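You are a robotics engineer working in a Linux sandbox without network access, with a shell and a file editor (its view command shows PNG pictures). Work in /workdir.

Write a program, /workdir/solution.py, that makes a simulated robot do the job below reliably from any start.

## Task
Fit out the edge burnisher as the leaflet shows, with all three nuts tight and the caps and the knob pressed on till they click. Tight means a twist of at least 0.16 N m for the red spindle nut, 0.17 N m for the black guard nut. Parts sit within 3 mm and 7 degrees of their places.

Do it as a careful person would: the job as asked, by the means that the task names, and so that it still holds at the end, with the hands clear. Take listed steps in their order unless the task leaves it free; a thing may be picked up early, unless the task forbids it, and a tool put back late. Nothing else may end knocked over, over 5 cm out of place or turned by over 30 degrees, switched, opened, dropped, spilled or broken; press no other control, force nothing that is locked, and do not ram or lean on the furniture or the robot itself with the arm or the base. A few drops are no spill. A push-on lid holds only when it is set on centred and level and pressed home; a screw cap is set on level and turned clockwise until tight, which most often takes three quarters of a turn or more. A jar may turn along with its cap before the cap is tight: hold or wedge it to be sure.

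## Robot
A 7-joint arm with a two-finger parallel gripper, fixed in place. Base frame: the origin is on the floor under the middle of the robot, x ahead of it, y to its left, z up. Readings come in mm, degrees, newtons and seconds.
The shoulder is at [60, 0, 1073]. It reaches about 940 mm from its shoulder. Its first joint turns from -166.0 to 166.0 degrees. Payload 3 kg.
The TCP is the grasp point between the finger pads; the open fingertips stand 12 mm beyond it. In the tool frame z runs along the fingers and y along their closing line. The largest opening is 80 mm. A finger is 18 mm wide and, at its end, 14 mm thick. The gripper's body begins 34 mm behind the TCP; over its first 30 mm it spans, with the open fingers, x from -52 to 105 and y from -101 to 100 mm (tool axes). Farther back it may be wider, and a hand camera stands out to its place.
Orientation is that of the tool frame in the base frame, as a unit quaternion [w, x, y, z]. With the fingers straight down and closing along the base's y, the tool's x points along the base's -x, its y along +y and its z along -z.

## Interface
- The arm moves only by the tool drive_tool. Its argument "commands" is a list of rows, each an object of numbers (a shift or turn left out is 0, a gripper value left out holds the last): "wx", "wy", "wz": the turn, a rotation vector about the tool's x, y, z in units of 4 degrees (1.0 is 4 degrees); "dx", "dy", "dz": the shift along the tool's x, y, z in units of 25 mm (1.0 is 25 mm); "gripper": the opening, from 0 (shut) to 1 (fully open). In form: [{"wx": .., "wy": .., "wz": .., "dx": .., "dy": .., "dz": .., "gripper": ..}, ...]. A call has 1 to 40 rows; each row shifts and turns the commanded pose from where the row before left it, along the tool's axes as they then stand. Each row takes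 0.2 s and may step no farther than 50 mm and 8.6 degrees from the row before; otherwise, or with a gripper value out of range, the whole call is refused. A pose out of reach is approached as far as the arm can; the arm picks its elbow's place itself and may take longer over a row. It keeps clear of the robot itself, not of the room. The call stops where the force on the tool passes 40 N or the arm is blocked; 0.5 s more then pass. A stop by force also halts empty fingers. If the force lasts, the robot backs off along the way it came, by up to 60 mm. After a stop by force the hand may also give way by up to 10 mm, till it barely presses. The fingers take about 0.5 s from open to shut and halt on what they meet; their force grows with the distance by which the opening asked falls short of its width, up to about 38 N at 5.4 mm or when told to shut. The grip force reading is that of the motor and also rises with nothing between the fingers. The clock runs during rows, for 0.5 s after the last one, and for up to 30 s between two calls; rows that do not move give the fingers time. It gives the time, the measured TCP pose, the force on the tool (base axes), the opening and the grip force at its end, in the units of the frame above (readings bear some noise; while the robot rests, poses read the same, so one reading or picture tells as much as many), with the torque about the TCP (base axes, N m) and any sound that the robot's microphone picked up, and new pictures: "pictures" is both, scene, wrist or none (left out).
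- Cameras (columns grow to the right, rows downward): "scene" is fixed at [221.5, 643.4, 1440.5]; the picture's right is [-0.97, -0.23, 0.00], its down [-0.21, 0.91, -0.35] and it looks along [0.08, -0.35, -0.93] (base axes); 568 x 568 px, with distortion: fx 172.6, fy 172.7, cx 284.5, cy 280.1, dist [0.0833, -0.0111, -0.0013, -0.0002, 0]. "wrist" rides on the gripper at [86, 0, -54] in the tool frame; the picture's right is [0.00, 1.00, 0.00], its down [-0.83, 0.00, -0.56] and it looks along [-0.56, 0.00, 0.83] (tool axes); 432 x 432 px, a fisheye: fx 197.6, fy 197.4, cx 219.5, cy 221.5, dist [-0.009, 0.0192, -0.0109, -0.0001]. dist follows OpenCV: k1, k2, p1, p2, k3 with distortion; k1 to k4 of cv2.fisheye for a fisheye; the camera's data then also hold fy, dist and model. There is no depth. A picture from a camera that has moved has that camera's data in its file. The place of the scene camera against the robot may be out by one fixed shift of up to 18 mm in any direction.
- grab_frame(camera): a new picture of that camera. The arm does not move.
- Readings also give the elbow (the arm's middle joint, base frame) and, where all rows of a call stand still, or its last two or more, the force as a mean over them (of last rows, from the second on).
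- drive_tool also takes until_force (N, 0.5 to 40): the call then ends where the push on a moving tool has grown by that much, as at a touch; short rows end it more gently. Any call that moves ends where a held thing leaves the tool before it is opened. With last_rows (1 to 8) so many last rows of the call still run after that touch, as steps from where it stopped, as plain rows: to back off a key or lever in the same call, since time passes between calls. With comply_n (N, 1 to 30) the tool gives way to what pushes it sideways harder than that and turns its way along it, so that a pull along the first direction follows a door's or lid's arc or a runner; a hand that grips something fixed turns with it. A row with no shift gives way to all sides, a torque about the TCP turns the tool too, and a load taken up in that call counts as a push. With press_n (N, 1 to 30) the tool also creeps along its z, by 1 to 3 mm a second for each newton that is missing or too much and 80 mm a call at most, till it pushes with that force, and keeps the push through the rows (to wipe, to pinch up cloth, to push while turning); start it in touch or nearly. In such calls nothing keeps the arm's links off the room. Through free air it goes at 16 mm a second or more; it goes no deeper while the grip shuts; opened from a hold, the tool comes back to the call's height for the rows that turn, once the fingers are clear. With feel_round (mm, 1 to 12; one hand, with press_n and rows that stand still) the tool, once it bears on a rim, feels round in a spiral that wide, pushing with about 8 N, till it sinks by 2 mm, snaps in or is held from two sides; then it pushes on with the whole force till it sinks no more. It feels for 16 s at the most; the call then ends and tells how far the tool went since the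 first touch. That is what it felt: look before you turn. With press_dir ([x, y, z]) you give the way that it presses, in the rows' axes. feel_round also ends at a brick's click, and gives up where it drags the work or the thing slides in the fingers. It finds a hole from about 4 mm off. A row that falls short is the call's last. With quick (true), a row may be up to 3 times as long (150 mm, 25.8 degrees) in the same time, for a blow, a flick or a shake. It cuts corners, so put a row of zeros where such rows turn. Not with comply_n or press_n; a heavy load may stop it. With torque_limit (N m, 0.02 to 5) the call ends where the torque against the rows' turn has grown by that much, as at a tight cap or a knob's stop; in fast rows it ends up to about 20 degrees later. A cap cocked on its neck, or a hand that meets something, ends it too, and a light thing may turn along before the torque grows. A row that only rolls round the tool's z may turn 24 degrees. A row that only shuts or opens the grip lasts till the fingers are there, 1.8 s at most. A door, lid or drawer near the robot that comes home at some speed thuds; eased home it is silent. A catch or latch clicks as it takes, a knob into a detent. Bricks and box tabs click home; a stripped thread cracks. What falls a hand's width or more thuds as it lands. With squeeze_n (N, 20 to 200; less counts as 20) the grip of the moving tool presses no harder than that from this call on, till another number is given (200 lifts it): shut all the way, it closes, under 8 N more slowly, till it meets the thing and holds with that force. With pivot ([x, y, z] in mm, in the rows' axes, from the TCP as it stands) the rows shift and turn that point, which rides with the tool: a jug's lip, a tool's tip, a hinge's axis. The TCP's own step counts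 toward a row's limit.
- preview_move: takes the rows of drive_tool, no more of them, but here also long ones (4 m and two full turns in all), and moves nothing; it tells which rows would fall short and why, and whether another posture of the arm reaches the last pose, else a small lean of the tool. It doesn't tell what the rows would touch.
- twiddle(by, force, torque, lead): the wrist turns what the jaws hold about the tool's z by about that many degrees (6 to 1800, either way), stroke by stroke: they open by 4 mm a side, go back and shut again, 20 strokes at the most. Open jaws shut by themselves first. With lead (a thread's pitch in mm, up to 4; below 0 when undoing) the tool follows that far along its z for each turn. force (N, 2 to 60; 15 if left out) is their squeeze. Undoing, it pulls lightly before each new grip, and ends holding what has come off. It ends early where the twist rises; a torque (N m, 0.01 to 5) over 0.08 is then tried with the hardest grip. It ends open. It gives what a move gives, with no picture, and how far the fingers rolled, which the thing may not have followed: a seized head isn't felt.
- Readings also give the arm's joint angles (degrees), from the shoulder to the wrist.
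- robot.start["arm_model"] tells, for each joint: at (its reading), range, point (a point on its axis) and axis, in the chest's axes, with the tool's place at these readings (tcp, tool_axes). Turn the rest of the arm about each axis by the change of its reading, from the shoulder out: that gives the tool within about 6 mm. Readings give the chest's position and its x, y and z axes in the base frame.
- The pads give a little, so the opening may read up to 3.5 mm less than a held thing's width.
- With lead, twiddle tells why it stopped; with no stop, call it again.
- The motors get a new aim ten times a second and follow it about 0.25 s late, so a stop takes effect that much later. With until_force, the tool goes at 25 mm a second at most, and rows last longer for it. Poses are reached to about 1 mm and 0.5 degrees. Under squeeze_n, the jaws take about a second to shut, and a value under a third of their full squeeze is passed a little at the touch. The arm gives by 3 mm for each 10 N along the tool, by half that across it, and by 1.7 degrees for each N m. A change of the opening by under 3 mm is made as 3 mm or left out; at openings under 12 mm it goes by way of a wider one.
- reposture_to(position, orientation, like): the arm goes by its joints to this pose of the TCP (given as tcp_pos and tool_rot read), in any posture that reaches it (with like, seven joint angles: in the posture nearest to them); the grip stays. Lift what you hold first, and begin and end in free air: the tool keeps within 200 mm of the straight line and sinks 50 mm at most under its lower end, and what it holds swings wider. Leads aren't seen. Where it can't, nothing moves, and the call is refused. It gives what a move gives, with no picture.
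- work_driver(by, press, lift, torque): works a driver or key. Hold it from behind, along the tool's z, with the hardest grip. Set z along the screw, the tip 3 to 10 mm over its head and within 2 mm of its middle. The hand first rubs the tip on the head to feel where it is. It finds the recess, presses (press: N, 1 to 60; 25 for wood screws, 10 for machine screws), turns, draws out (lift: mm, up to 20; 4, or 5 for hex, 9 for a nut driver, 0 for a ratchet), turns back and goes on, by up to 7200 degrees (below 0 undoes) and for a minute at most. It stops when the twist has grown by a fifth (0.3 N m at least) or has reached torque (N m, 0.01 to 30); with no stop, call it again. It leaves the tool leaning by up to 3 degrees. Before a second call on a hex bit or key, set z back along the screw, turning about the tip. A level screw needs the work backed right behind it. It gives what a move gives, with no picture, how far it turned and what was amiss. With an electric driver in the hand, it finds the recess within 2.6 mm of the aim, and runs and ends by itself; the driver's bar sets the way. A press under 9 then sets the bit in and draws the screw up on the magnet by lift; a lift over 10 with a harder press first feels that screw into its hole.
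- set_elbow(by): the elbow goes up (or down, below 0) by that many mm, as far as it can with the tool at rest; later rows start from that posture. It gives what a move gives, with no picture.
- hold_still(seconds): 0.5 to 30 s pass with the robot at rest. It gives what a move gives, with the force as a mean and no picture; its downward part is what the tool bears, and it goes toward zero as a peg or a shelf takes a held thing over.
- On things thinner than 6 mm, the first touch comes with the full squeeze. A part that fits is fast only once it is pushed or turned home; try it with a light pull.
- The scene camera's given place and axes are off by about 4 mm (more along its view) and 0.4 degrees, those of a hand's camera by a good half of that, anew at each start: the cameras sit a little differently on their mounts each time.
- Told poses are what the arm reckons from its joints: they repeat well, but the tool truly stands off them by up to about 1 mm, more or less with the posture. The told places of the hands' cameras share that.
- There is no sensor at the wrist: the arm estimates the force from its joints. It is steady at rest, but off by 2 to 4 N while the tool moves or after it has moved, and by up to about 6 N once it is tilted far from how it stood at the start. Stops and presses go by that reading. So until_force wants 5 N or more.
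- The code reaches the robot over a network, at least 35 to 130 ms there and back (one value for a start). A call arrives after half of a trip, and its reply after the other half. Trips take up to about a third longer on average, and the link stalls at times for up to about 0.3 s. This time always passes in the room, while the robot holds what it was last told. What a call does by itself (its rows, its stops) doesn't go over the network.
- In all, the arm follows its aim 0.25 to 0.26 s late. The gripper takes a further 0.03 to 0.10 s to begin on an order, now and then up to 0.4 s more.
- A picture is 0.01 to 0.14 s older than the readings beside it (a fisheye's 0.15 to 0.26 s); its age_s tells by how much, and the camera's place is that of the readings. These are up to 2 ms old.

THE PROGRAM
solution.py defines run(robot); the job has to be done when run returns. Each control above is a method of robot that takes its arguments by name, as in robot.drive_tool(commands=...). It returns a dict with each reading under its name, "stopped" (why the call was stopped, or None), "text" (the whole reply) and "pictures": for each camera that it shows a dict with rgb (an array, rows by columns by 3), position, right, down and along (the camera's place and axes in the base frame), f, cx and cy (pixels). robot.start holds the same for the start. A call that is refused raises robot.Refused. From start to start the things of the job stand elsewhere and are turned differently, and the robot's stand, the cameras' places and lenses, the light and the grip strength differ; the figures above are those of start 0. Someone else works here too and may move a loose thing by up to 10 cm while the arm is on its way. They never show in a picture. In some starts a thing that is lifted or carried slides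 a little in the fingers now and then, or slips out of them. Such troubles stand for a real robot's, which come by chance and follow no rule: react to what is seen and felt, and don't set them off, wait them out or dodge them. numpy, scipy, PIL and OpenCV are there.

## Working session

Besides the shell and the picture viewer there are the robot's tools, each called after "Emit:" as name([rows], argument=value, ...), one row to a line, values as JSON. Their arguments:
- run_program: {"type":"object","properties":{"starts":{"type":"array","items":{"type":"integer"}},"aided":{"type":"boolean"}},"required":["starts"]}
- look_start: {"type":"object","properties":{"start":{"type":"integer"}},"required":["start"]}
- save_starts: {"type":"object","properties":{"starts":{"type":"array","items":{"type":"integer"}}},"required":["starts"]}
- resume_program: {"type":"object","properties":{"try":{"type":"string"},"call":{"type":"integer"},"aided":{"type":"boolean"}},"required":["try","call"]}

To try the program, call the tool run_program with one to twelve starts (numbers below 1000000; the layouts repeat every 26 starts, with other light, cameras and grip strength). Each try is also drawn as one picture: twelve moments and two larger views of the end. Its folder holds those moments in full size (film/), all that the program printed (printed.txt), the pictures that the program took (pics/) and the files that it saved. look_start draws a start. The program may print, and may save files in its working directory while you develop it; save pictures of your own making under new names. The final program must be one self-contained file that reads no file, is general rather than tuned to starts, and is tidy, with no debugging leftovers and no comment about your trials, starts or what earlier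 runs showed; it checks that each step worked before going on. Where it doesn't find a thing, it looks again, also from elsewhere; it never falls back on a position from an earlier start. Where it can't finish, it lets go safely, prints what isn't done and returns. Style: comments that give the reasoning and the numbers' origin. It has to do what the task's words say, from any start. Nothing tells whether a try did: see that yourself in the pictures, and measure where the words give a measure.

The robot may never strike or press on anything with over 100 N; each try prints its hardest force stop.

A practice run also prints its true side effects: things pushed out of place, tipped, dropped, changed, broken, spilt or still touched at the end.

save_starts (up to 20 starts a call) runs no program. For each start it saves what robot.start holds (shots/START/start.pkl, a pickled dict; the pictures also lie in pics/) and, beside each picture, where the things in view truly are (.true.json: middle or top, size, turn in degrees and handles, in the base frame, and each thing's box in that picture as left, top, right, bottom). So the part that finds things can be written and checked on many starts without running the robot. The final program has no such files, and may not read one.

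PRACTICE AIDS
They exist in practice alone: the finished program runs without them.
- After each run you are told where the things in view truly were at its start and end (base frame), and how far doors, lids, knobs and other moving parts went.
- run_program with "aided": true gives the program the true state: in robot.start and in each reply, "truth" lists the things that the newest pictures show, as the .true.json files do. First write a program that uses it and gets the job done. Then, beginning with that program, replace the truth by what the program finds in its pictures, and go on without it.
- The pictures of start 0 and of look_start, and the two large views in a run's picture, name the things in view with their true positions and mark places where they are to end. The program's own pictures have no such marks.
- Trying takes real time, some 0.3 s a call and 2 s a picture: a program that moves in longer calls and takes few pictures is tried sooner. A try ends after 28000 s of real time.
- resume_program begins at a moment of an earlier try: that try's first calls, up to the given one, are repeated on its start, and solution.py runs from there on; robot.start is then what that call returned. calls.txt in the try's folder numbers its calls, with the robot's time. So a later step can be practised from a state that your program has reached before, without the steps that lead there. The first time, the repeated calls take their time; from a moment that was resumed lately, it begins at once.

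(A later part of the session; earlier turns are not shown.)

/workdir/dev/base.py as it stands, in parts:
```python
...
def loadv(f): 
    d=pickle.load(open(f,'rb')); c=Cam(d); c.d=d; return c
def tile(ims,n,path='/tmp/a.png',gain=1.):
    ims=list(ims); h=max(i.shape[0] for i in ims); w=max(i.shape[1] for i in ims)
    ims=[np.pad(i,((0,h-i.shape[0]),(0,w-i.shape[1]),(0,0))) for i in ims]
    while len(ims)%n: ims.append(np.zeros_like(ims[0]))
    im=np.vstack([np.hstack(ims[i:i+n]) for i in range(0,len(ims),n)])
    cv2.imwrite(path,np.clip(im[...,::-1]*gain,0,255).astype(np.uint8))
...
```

```bash
cd /workdir; ls; ls dev runs; cat dev/base.py; cat dev/fit.py; cat dev/ex.py
```

```text
dev
pics
runs
shots
solution.py
start0
dev:
__pycache__
base.py
ex.py
fit.py
geo1.py
geo2.py
geo3.py
geo4.py
lay.py
leaf.py
stroke.py
tri.py
x006.pkl

runs:
002_start0
003_start0
004_start0
005_start0
006_start0
007_start0
008_start0
009_start0
010_start0
011_start0
import math, json, pickle
import numpy as np, cv2
from scipy.spatial.transform import Rotation as Rot

class Cam:
    def __init__(s, d):
        s.rgb = d.get('rgb'); s.p = np.array(d['position'], float)
        R = np.array([d['right'], d['down'], d['along']], float).T
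        u,_,vt = np.linalg.svd(R); s.R = u@vt
        s.f=d['f']; s.fy=d.get('fy',s.f); s.cx=d['cx']; s.cy=d['cy']
        s.k=np.array(d.get('dist',[0]*5),float); s.fish = d.get('model')=='fisheye'
    def project(s, P):
        q=(np.asarray(P,float)-s.p)@s.R
        x,y,z=q[...,0],q[...,1],q[...,2]; k=s.k
        if s.fish:
            r=np.hypot(x,y)+1e-9; t=np.arctan2(r,z); t2=t*t
            d=t*(1+t2*(k[0]+t2*(k[1]+t2*(k[2]+t2*k[3]))))/r
            u,v=x*d,y*d
        else:
            z=np.maximum(z,1e-6); x=x/z;y=y/z; r2=x*x+y*y; g=1+r2*(k[0]+r2*(k[1]+r2*k[4]))
            u=x*g+2*k[2]*x*y+k[3]*(r2+2*x*x); v=y*g+k[2]*(r2+2*y*y)+2*k[3]*x*y
        return np.stack([s.f*u+s.cx,s.fy*v+s.cy],-1)
    def ray(s, uv):
        uv=np.asarray(uv,float); u=(uv[...,0]-s.cx)/s.f; v=(uv[...,1]-s.cy)/s.fy; k=s.k
        if s.fish:
            d=np.hypot(u,v)+1e-9; t=d.copy()
            for _ in range(8):
                t2=t*t; t=d/(1+t2*(k[0]+t2*(k[1]+t2*(k[2]+t2*k[3]))))
            q=np.stack([u/d*np.sin(t),v/d*np.sin(t),np.cos(t)],-1)
        else:
            x,y=u.copy(),v.copy()
            for _ in range(20):
                r2=x*x+y*y; g=1+r2*(k[0]+r2*(k[1]+r2*k[4]))
                x,y=(u-2*k[2]*x*y-k[3]*(r2+2*x*x))/g,(v-k[2]*(r2+2*y*y)-2*k[3]*x*y)/g
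            q=np.stack([x,y,np.ones_like(x)],-1); q/=np.linalg.norm(q,axis=-1,keepdims=True)
        return q@s.R.T
    def on_plane(s,uv,z):
        r=s.ray(uv); return s.p+r*((z-s.p[2])/r[...,2])[...,None]
def load(path):
    d=json.load(open(path.replace('.png','.json'))); d['rgb']=cv2.imread(path)[...,::-1].copy(); return Cam(d)
def pose(r):
    w,x,y,z=r['tool_rot']; return np.array(r['tcp_pos'],float), Rot.from_quat([x,y,z,w]).as_matrix()
def rows(p0,R0,p1,R1,step=45,turn=8):
    rv=Rot.from_matrix(R0.T@R1).as_rotvec()
    n=max(1,math.ceil(np.linalg.norm(p1-p0)/step),math.ceil(math.degrees(np.linalg.norm(rv))/turn))
    out=[];R=R0
    for i in range(n):
        d=R.T@(p1-p0)/n/25; w=np.degrees(rv)/n/4
        out.append(dict(dx=d[0],dy=d[1],dz=d[2],wx=w[0],wy=w[1],wz=w[2]))
        R=R@Rot.from_rotvec(rv/n).as_matrix()
    return [{k:float(v) for k,v in o.items()} for o in out]
def down(yaw):
    return Rot.from_euler('z',yaw,degrees=True).as_matrix()@np.diag([-1.,1,-1])
Z=np.array([0,0,1.])
def roty(a): return Rot.from_euler('y',a,degrees=True).as_matrix()
def dirv(a): return np.array([math.cos(math.radians(a)),math.sin(math.radians(a)),0])
class Arm:
    def __init__(s,robot):
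        s.robot=robot; s.r=robot.start; s.p,s.R=pose(s.r); s.T={}; s.n=0
    def sync(s): s.p,s.R=pose(s.r)
    def say(s,tag=''):
        r=s.r; print(tag,r['time'],r['tcp_pos'],'F',r['contact_force'],'M',r['wrist_torque'],'w',r['gripper_width'],r['grasp_force'],(r['stopped'] or '')[:60],
          {k:v for k,v in r.items() if not k.startswith('stopped in') and k not in ('stopped','text','time','tcp_pos','tool_rot','contact_force','wrist_torque','gripper_width','grasp_force','joint angles','elbow','chest position','chest axes','truth','arm_model','pictures','mean force',"joints allow a turn about the tool's z of")})
    def go(s,p,R=None,step=45,grip=None,**k):
        p=np.array(p,float); R=s.R if R is None else R
        rr=rows(s.p,s.R,p,R,step=step)
        if grip is not None: rr[0]['gripper']=grip/80
        while rr:
            s.r=s.robot.drive_tool(commands=rr[:40],**k); rr=rr[40:]
            if s.r['stopped'] or 'out of reach' in s.r['text']: s.sync(); s.say('STOP'); return s.r
        s.p,s.R=p,R
        return s.r
    def grip(s,w,**k):
        s.r=s.robot.drive_tool(commands=[{'gripper':w/80},{},{}],**k); return s.r
    def pic(s,tag,cam='wrist'):
        r=s.robot.grab_frame(camera=cam); d=r['pictures'][cam]
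        for t in r.get('truth',[]): s.T[(t['name'],tuple(t['centre']))]=t
        d=dict(d); d['tcp']=s.r['tcp_pos']; d['rot']=s.r['tool_rot']; d['width']=s.r['gripper_width']
        pickle.dump(d,open(f'v{s.n:03d}_{tag}.pkl','wb')); s.n+=1
        return Cam(d)
def loadv(f): 
    d=pickle.load(open(f,'rb')); c=Cam(d); c.d=d; return c
def tile(ims,n,path='/tmp/a.png',gain=1.):
    ims=list(ims); h=max(i.shape[0] for i in ims); w=max(i.shape[1] for i in ims)
    ims=[np.pad(i,((0,h-i.shape[0]),(0,w-i.shape[1]),(0,0))) for i in ims]
    while len(ims)%n: ims.append(np.zeros_like(ims[0]))
    im=np.vstack([np.hstack(ims[i:i+n]) for i in range(0,len(ims),n)])
    cv2.imwrite(path,np.clip(im[...,::-1]*gain,0,255).astype(np.uint8))
def quat(R):
    x,y,z,w=Rot.from_matrix(R).as_quat(); return [float(w),float(x),float(y),float(z)]
def home(a,p,yaw):
    az=math.degrees(math.atan2(p[1],p[0]-60))
    a.r=a.robot.reposture_to(position=[float(v) for v in p],orientation=quat(down(yaw)),like=[az,20,0,100,0,60,az-yaw]); a.p=np.array(p,float); a.R=down(yaw)
def touch(a,p,f=5,**k):
    p0=a.p.copy(); p=np.array(p,float); a.r=a.robot.drive_tool(commands=rows(p0,a.R,p,a.R,step=k.pop('step',20)),until_force=f,**k)
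    if a.r['stopped']:
        d=(p-p0)/np.linalg.norm(p-p0); a.p=p0+d*((np.array(a.r['tcp_pos'])-p0)@d); return True
    a.p=p; return False
import sys,glob,copy; sys.path.insert(0,'/workdir/dev')
from base import *
from scipy.optimize import least_squares
def mounted(c,m):
    d=copy.copy(c); d.p=c.p+c.R@m[:3]; d.R=c.R@Rot.from_rotvec(np.radians(m[3:6])).as_matrix(); return d
def prep(c):
    c.im=np.sqrt(cv2.GaussianBlur(c.rgb.astype(np.float32),(0,0),.6)+4); return c
def free(c,uv):
    u,v=uv[...,0],uv[...,1]
    return (np.hypot(u-c.cx,v-c.cy)<205)&((v<258)|((v<325)&(abs(u-c.cx)<62)))
def edges(c,P,T,reach):
    uv=c.project(P); t=c.project(P+.3*T)-uv; t/=np.linalg.norm(t,axis=1,keepdims=True)+1e-9; n=t[:,::-1]*[1,-1]
    s=np.arange(-reach-1,reach+1.01,.5)
    prof=0
    for w in (-1,0,1):
        q=(uv[:,None]+s[None,:,None]*n[:,None]+w*t[:,None]).astype(np.float32)
        prof=prof+cv2.remap(c.im,q[...,0],q[...,1],cv2.INTER_CUBIC)/3
    g=np.linalg.norm(prof[:,2:]-prof[:,:-2],axis=2); s=s[1:-1]
    i=np.argmax(g[:,1:-1],1)+1; k=np.arange(len(P)); a,b,d=g[k,i-1],g[k,i],g[k,i+1]
    off=s[i]+.25*(a-d)/np.minimum(a-2*b+d,-1e-6)
    ok=(b>=a)&(b>=d)&free(c,uv)
    return uv+n*off[:,None],n,np.where(ok,b,0)
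def circ(x,y,z,r,n=24):
    a=np.arange(n)*2*np.pi/n; return np.c_[x+r*np.cos(a),y+r*np.sin(a),z+0*a],np.c_[-np.sin(a),np.cos(a),0*a]
def line(a,b,n):
    a=np.array(a,float);b=np.array(b,float); t=(np.arange(n)+.5)/n; return a+t[:,None]*(b-a),np.tile((b-a)/np.linalg.norm(b-a),(n,1))
def rz(a): return Rot.from_euler('z',a,degrees=True).as_matrix()
def solve(cams,model,x0,names,fixed=(),reaches=(6,4,2.5,1.5,1.5),thr=.25,mount=None):
    x=dict(x0); names=[k for k in names if k not in fixed]
    def cam(c,x): return mounted(c,np.array([x[f'm{i}'] for i in range(6)]))
    for reach in reaches:
        obs=[]
        for c in cams:
            cc=cam(c,x); P,T=model(x,cc); q,n,g=edges(cc,P,T,reach); obs.append((q,n,np.where(g>thr,np.minimum(g,1.5)/1.5,0)**.5))
        def res(v):
            y=dict(x); y.update(zip(names,v)); out=[]
            for c,(q,n,w) in zip(cams,obs):
                cc=cam(c,y); out.append(((cc.project(model(y,cc)[0])-q)*n).sum(1)*w)
            return np.concatenate(out)
        r=least_squares(res,[x[k] for k in names],loss='cauchy',f_scale=reach/6)
        x.update(zip(names,r.x))
    f=r.fun[r.fun!=0]; print('n',len(f),'mad',np.median(abs(f)).round(3),{k:round(float(x[k]),2) for k in names})
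    return x
def overlay(c,P,k=3,gain=1.7,box=None):
    im=np.clip(cv2.resize(c.rgb,None,fx=k,fy=k,interpolation=cv2.INTER_CUBIC)*gain,0,255).astype(np.uint8)
    uv=(c.project(P)+.5)*k-.5
    for u,v in uv: cv2.circle(im,(int(round(u)),int(round(v))),1,(255,0,255),-1)
    if box:
        u,v=uv.mean(0).astype(int); im=im[max(0,v-box):v+box,max(0,u-box):u+box]
    return im
def pin(c,x,y,z0,z1,r,n=10):
    d=c.p[:2]-[x,y]; D=np.linalg.norm(d); a=math.atan2(d[1],d[0]); b=math.acos(min(1,r/D))
    L=[line([x+r*math.cos(a+s*b),y+r*math.sin(a+s*b),z0],[x+r*math.cos(a+s*b),y+r*math.sin(a+s*b),z1],n) for s in (1,-1)]
    return cat(L)
def cat(L): return np.vstack([l[0] for l in L]),np.vstack([l[1] for l in L])
from fit import *
X=pickle.load(open('/workdir/dev/x006.pkl','rb'))
dz=800-X['z']; X['z']=800; X['m1']+=dz*.5618; X['m2']-=dz*.8272
M={f'm{i}':X[f'm{i}'] for i in range(6)}; m=np.array(list(M.values()))
RB=rz(X['a']); OB=np.array([X['x'],X['y'],800])
def B(x,y,z=0): return OB+RB@np.array([x,y,z],float)
def see(a,name,x,y,z,r,b):
    a.go(a.p); c=prep(a.pic(name))
    def model(v,c): return cat([circ(v['x'],v['y'],z,r,48)]+([circ(v['x'],v['y'],z,b)] if b else []))
    v=solve([c],model,dict(x=x,y=y,**M),['x','y'],reaches=(3,2,1.5)); return np.array([v['x'],v['y'],0])
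def fine(a,p,R=None,tol=.25):
    for i in range(6):
        a.go(p+Z*2,R); a.go(p,R); e=np.array(a.r['tcp_pos'])-p
        if np.hypot(*e[:2])<tol: break
    return e
def pick(a,name,xy,top,r,b,zg,yaw,R=None,look=True):
    p=np.array([*xy,0.]); R=down(yaw) if R is None else R
    a.go([*a.p[:2],950]); a.go(p+Z*950,R,grip=min(80,2*r+16)); a.go(p+Z*(top+30))
    if look: p=see(a,name,*xy,top,r,b)
    fine(a,p+Z*(top+16)); touch(a,p+Z*zg,8); a.say('down'); a.grip(0); a.say('grip '+name)
    a.go(p+Z*(zg+30)); a.go(a.p); a.pic(name+'_held'); a.go(p+Z*950)
def put(a,name,p,z0,z1,R,f=6,rel=None):
    a.go([*p[:2],950],R); fine(a,np.array([*p[:2],z0])); a.say('over '+name); a.pic(name+'_over')
    t=touch(a,[*p[:2],z1],f); a.say('put '+name); a.pic(name+'_in')
    if rel: a.grip(rel); a.say('open'); a.go([*p[:2],950]); a.say('up')
    return t
```

```bash
cd /workdir; cat solution.py; cat dev/stroke.py; cat dev/lay.py; cat dev/geo3.py | head -80
```

```text
import sys; sys.path.insert(0,'/workdir/dev')
from ex import *
def run(robot):
    a=Arm(robot); S=B(0,2.5); R=down(45); print(a.r['joint angles'])
    a.go(S+Z*130,down(90)); a.go(S+Z*104); a.grip(0); a.say()
    for i in range(40):
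        a.r=robot.drive_tool(commands=[{'wz':3/4},{},{}]); print(i*3+3,a.r['wrist_torque'][2],a.r['gripper_width'],a.r['joint angles'][6],a.r['stopped'],a.r.get('sound'),[l for l in a.r['text'].split('\n') if 'sound' in l or 'hear' in l])
    a.grip(50); a.sync(); a.go(a.p+Z*40); a.pic('up')
from base import *
def boxes(w):
    h=w/2
    L=[(-20,20,-102,102,-100,-34),(-45,45,-102,102,-160,-75),(-53,-20,-17,17,-100,-45),(70,109,-14,14,-90,-49),(20,72,-10,10,-110,-69)]
    for s in (1,-1):
        for a,z0,z1 in ((14.5,-7,12),(26,-34,-7)): L.append((-9.5,9.5,*sorted((s*h,s*(h+a))),z0,z1))
    L=np.array(L,float); return L[:,0::2],L[:,1::2]
def clear(P,p,R,w):
    lo,hi=boxes(w); q=(P-p)@R; d=np.maximum(lo[:,None]-q,q-hi[:,None]); return (np.linalg.norm(np.maximum(d,0),axis=2)+np.minimum(d.max(2),0)).min()
def cyl(x,y,r,z0,z1):
    a=np.linspace(0,2*np.pi,40); return np.array([[x+r*math.cos(t),y+r*math.sin(t),z] for t in a for z in np.linspace(z0,z1,8)])
def box(x0,x1,y0,y1,z0,z1,s=3): return np.stack(np.meshgrid(*[np.linspace(a,b,int((b-a)/s)+2) for a,b in ((x0,x1),(y0,y1),(z0,z1))]),-1).reshape(-1,3)
P=np.vstack([cyl(0,3,28,10,26),cyl(0,3,27,36,58),cyl(0,3,23,58,80),cyl(0,3,16,80,108),box(-27,27,50,54,0,92),box(24,27,38,54,0,92),box(-27,-24,38,54,0,92),cyl(124,0,3,0,11),box(-150,150,-71,71,0,0,8),cyl(-68,53,12.5,0,24)])
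for lean in (0,10,15,20,25,30,40,-15,-20,-25,-30):
    ok=[y for y in range(-180,180,5) if clear(P,np.array([68,53,21.]),down(y)@roty(lean),34)>4]
    runs=[]; 
    for y in ok:
        if runs and y-runs[-1][1]==5: runs[-1][1]=y
        else: runs.append([y,y])
    print(lean,(down(0)@roty(lean))[:,2].round(2),runs)
from base import *
def truth(i):
    T={}
    for c in ('scene','wrist'):
        for t in json.load(open(f'/workdir/shots/{i}/pics/000_{c}.true.json'))['things']: T[(t['name'],tuple(t['centre']))]=t
    return list(T.values())
if __name__=='__main__':
  for i in range(20):
    T=truth(i); c=load(f'shots/{i}/pics/000_scene.png')
    im=c.rgb.astype(float); g=((im[...,1]>im[...,0]*1.2)&(im[...,1]>im[...,2]*1.02)&(im[...,1]>50)).astype(np.uint8)
    g=cv2.morphologyEx(g,cv2.MORPH_OPEN,np.ones((5,5))); n,l,st,ce=cv2.connectedComponentsWithStats(g); k=1+np.argmax(st[1:,4])
    P=c.on_plane(np.argwhere(l==k)[:,::-1],790)[:,:2]; (x,y),(w,h),a=cv2.minAreaRect(P.astype(np.float32)); a=a if w>h else a-90
    u=dirv(a); u=u if np.cross(u,[x,y,0])[2]>0 else -u; a=math.degrees(math.atan2(u[1],u[0])); nn=np.cross(Z,u)
    d=sorted((round(math.hypot(t['centre'][0]-60,t['centre'][1])),t['name'].split()[-1]) for t in T)
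    Q=np.array([[(np.array(t['centre'])-[x,y,0])@u,(np.array(t['centre'])-[x,y,0])@nn] for t in T])
    gy=[(t['yaw']-a+180)%360-180 for t in T if 'yellow' in t['name']]+[(t['yaw']-a+180)%360-180 for t in T if t['name'].endswith('pan')]
    print(i,'base',round(x),round(y),round(math.hypot(x-60,y)),'rel',round(a+90-math.degrees(math.atan2(y,x-60))),'near',d[0],'far',d[-3:],'box',Q.min(0).round(),Q.max(0).round(),np.round(gy), set(t['tilt'] for t in T))
from fit import *
fs=sorted(glob.glob('runs/006_start0/v*.pkl'))[:26]
cams=[prep(loadv(f)) for f in fs]
X=pickle.load(open('dev/x006.pkl','rb'))
dz=800-X['z']; X['z']=800; X['m1']+=dz*.5618; X['m2']-=dz*.8272
M={f'm{i}':X[f'm{i}'] for i in range(6)}; m=np.array(list(M.values()))
R=rz(X['a']); o=np.array([X['x'],X['y'],800])
def side(c,P0,e1,e2,r1,r2,res=.12,grid=5):
    A,B=np.meshgrid(np.arange(r1[0],r1[1],res),np.arange(r2[1],r2[0],-res))
    q=c.project(P0+A[...,None]*e1+B[...,None]*e2).astype(np.float32)
    im=cv2.remap(c.rgb,q[...,0],q[...,1],cv2.INTER_CUBIC); im=np.clip(im*(130/im.mean()),0,255).astype(np.uint8)
    for x in range(-200,200,grid):
        for y in range(-200,200,grid): cv2.circle(im,(int((x-r1[0])/res),int((r2[1]-y)/res)),2 if x%10==0 and y%10==0 else 1,(255,0,0) if x and y else (0,0,255),-1)
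    return im
def face(c,P0,r1,r2,**k):
    d=(P0-c.p)*[1,1,0]; d/=np.linalg.norm(d); return side(c,P0,np.cross(d,Z),Z,r1,r2,**k)
if __name__=='__main__':
  ims=[]
  for k,(x,y,z0,z1,r) in dict(sp=(0,3,10,85,4.5),sp2=(0,3,92,105,4.5),s1=(-68,53,3,14,2.5),s2=(68,53,3,14,2.5),kn=(125,0,2,12,2.5)).items():
    def model(v,c):
        p=o+R@[v['x'],v['y'],0]; return pin(c,p[0],p[1],800+z0,800+z1,v['r'])
    print(k,end=' ')
    v=solve(cams[:11],model,dict(x=x,y=y,r=r,**M),['x','y','r'],reaches=(3,2,1.5,1.5),thr=.15)
    p=o+R@[v['x'],v['y'],0]
    if k=='sp2': continue
    for c in ([cams[i] for i in (2,4,0)] if k=='sp' else sorted(cams[7:11],key=lambda c:np.linalg.norm(c.p-p)+1e3*(1-free(c,c.project(p))))[:2]):
        ims.append(face(mounted(c,m),p,(-12,12),(60,125) if k=='sp' else (-10,35),res=.12))
  tile(ims,9)
```

View /workdir/start0/pics/000_scene.png

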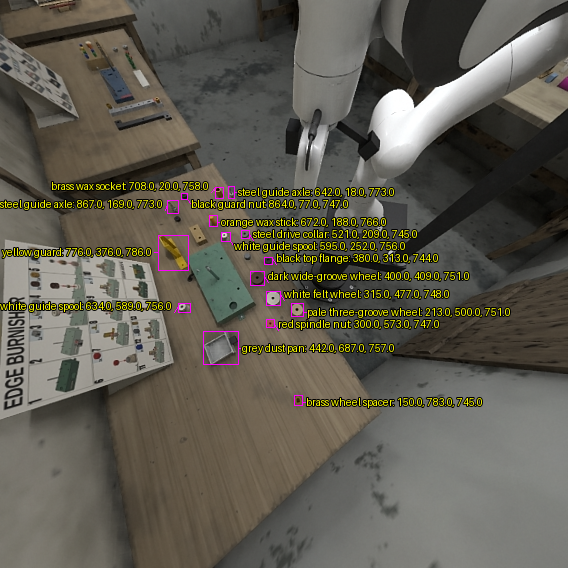

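```bash
cd /workdir; ls runs/002_start0 runs/003_start0 runs/006_start0 | head -120; cat dev/leaf.py; python3 - <<'E'
import sys; sys.path.insert(0,'dev')
from base import *
import glob
fs=sorted(glob.glob('runs/006_start0/v*.pkl'))
tile([loadv(f).rgb for f in fs[:24:2]],4,gain=1.5)
E
```

```text
runs/002_start0:
calls.txt
film
film.png
pics
printed.txt
solution.py

runs/003_start0:
calls.txt
film
film.png
pics
printed.txt
solution.py

runs/006_start0:
calls.txt
film
film.png
pics
printed.txt
solution.py
v000_ring-90.pkl
v001_ring-45.pkl
v002_ring0.pkl
v003_ring45.pkl
v004_ring90.pkl
v005_ring135.pkl
v006_ring180.pkl
v007_near.pkl
v008_near.pkl
v009_near.pkl
v010_near.pkl
v011_near.pkl
v012_near.pkl
v013_pan.pkl
v014_pan.pkl
v015_guard.pkl
v016_axle.pkl
v017_socket.pkl
v018_spacer.pkl
v019_pale.pkl
v020_dark.pkl
v021_red.pkl
v022_spool.pkl
v023_knob.pkl
v024_cap.pkl
v025_nut.pkl
v026_hand.pkl
v027_hand.pkl
v028_hand.pkl
v029_hand.pkl
v030_hand.pkl
import sys; sys.path.insert(0,'/workdir/dev')
from base import *
import glob
u=np.array([.612,-.791,0]); n=np.array([.791,.612,0]); z=np.array([0,0,1.])
o=np.array([595,780,740.]); v=(155*n+274*z)/315
fs=sorted(glob.glob('runs/003_start0/pics/*wrist.png'))
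A,B=np.meshgrid(np.arange(-20,440,.25),np.arange(330,-20,-.25))
P=o+A[...,None]*u+B[...,None]*v
for i in (1,5,10,11,12,13):
    c=load(fs[i]); m=c.project(P).astype(np.float32)
    im=cv2.remap(c.rgb,m[...,0],m[...,1],cv2.INTER_CUBIC)
    im=np.clip(im*1.7,0,255).astype(np.uint8)
    cv2.imwrite(f'/tmp/l{i}.png',im[...,::-1])
```

View /tmp/a.png

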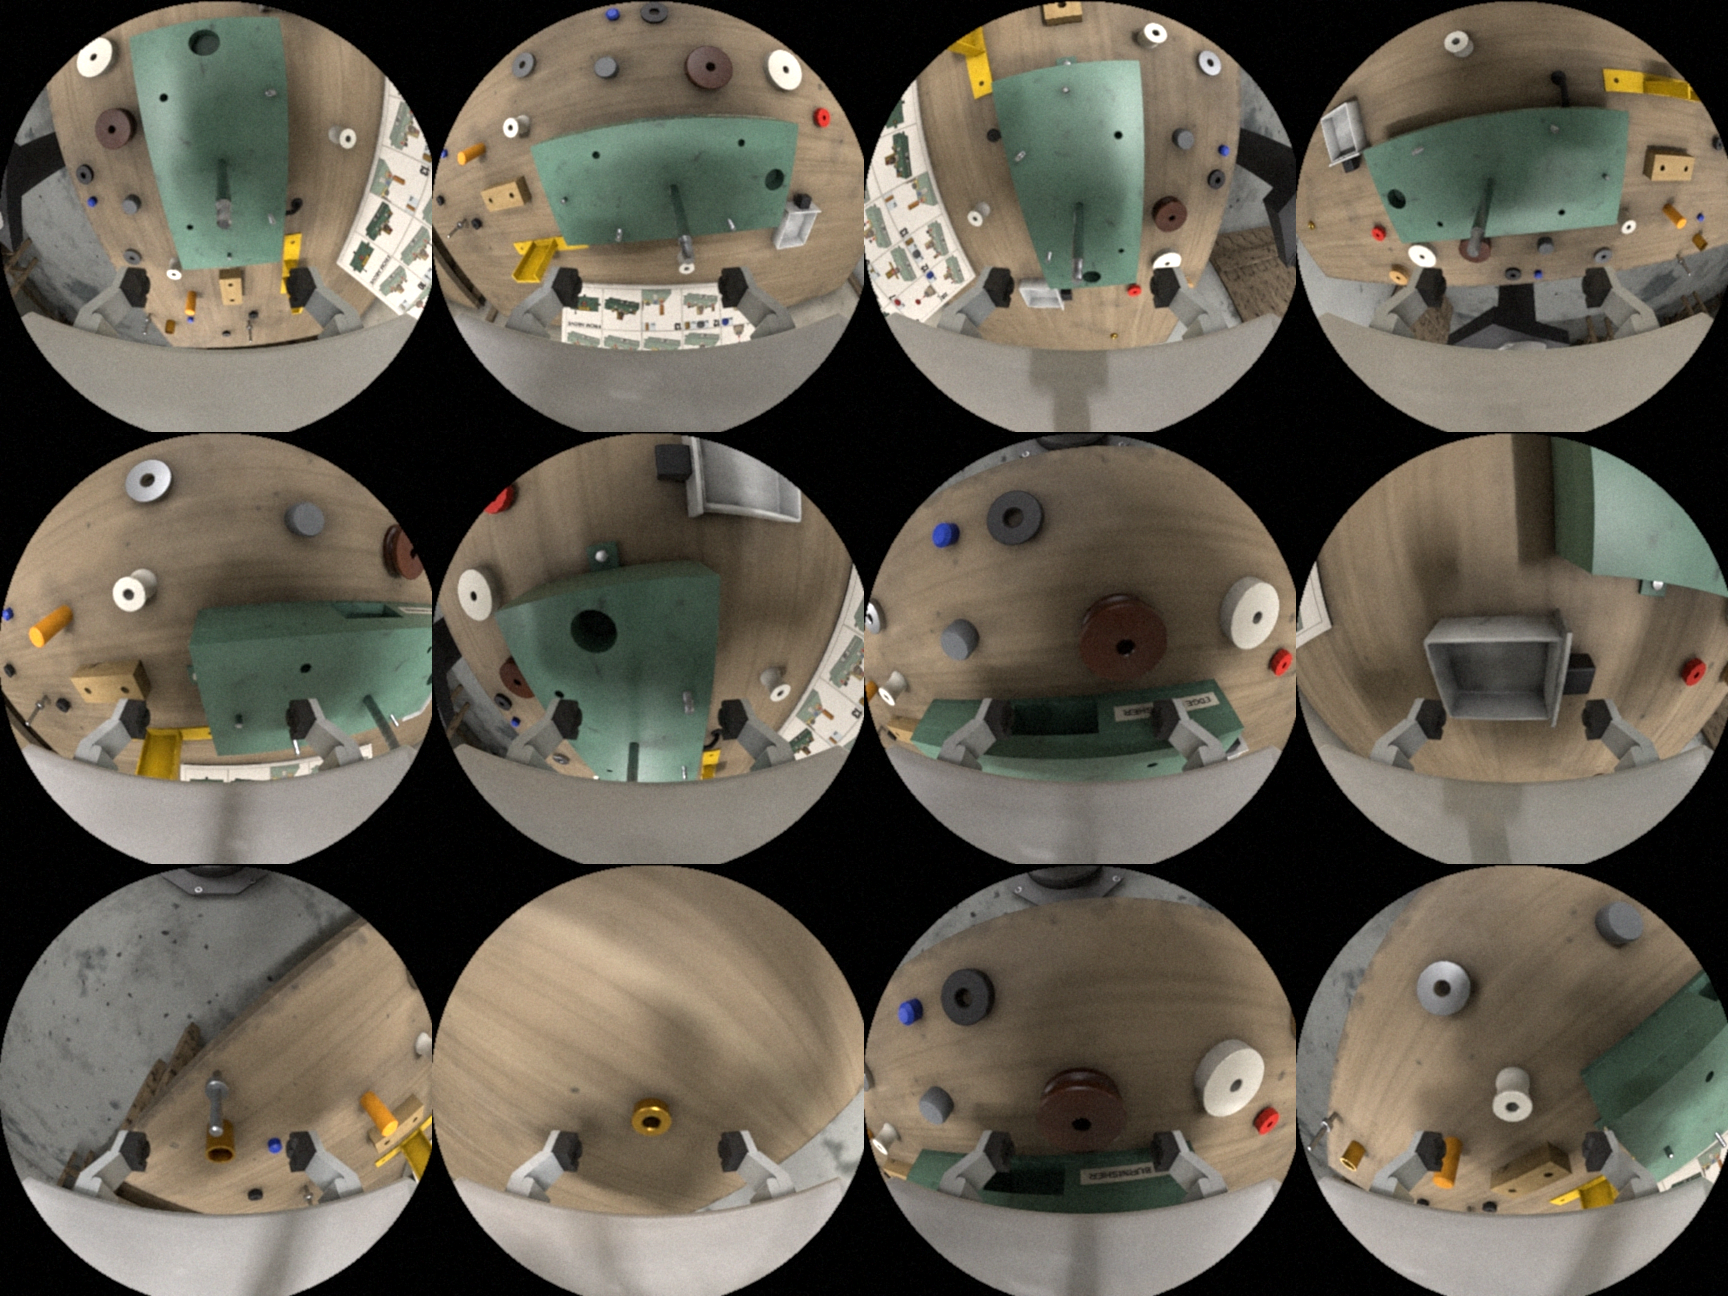

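```bash
cd /workdir; cat dev/geo4.py | head -60; python3 - <<'E'
import sys; sys.path.insert(0,'dev')
from base import *
import glob
fs=sorted(glob.glob('runs/006_start0/v*.pkl'))
tile([cv2.resize(loadv(fs[i]).rgb,None,fx=2,fy=2,interpolation=cv2.INTER_CUBIC) for i in (15,13,14,17)],2,gain=1.6)
E
tail -5 runs/010_start0/calls.txt; cat runs/010_start0/solution.py
```

```text
from geo3 import *
C=[mounted(c,m) for c in cams]
ims=[]
ims.append(side(C[12],o+R@[0,-71,-60],R[:,0],Z,(-55,55),(-10,65),res=.18))
ims.append(side(C[11],o+R@[0,-71,-60],R[:,0],Z,(-55,55),(-10,65),res=.18))
Rp=rz(-47); op=np.array([442,687,740.])
ims.append(side(C[13],op+Z*34,Rp[:,0],Rp[:,1],(-55,55),(-60,60),res=.18))
ims.append(side(C[14],op+Z*34,Rp[:,0],Rp[:,1],(-55,55),(-60,60),res=.18))
ims.append(side(C[13],op-Rp[:,1]*51.5,Rp[:,0],Z,(-55,55),(-10,55),res=.18))
ims.append(face(C[16],np.array([642,18,740.]),(-20,20),(-10,80),res=.15))
tile([ims[i] for i in (0,1,4,2,3,5)],3)
Rg=rz(-41); og=np.array([776,376,740.])
ims=[side(C[15],og+Z*3,Rg[:,0],Rg[:,1],(-95,95),(-30,30),res=.15),side(C[15],og+Z*92,Rg[:,0],Rg[:,1],(-95,95),(-30,30),res=.15)]
tile(ims,1,'/tmp/b.png')
281 339.5 s grab_frame
282 397.9 s twiddle
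283 398.0 s grab_frame
284 398.8 s drive_tool
285 398.8 s grab_frame
import sys; sys.path.insert(0,'/workdir/dev')
from ex import *
def run(robot):
    a=Arm(robot); S=B(0,2.5); R=down(45); a.say()
    # plain turning under a light press, to read the pitch and the torque
    for i in range(4):
        a.r=robot.drive_tool(commands=[{'wz':15/4}]*2 if i<3 else [{'wz':10/4}],press_n=4,torque_limit=.2); a.say('turn')
    for i in range(3):
        a.r=robot.twiddle(by=720,force=20,torque=.25,lead=2); a.say('tw'); print(a.r['text'].split('\n')[9:])
        a.pic('tw')
        if 'tight' in a.r['text'] or 'twist' in a.r['text']: break
    a.sync(); a.go(a.p+Z*40); a.pic('up')
```

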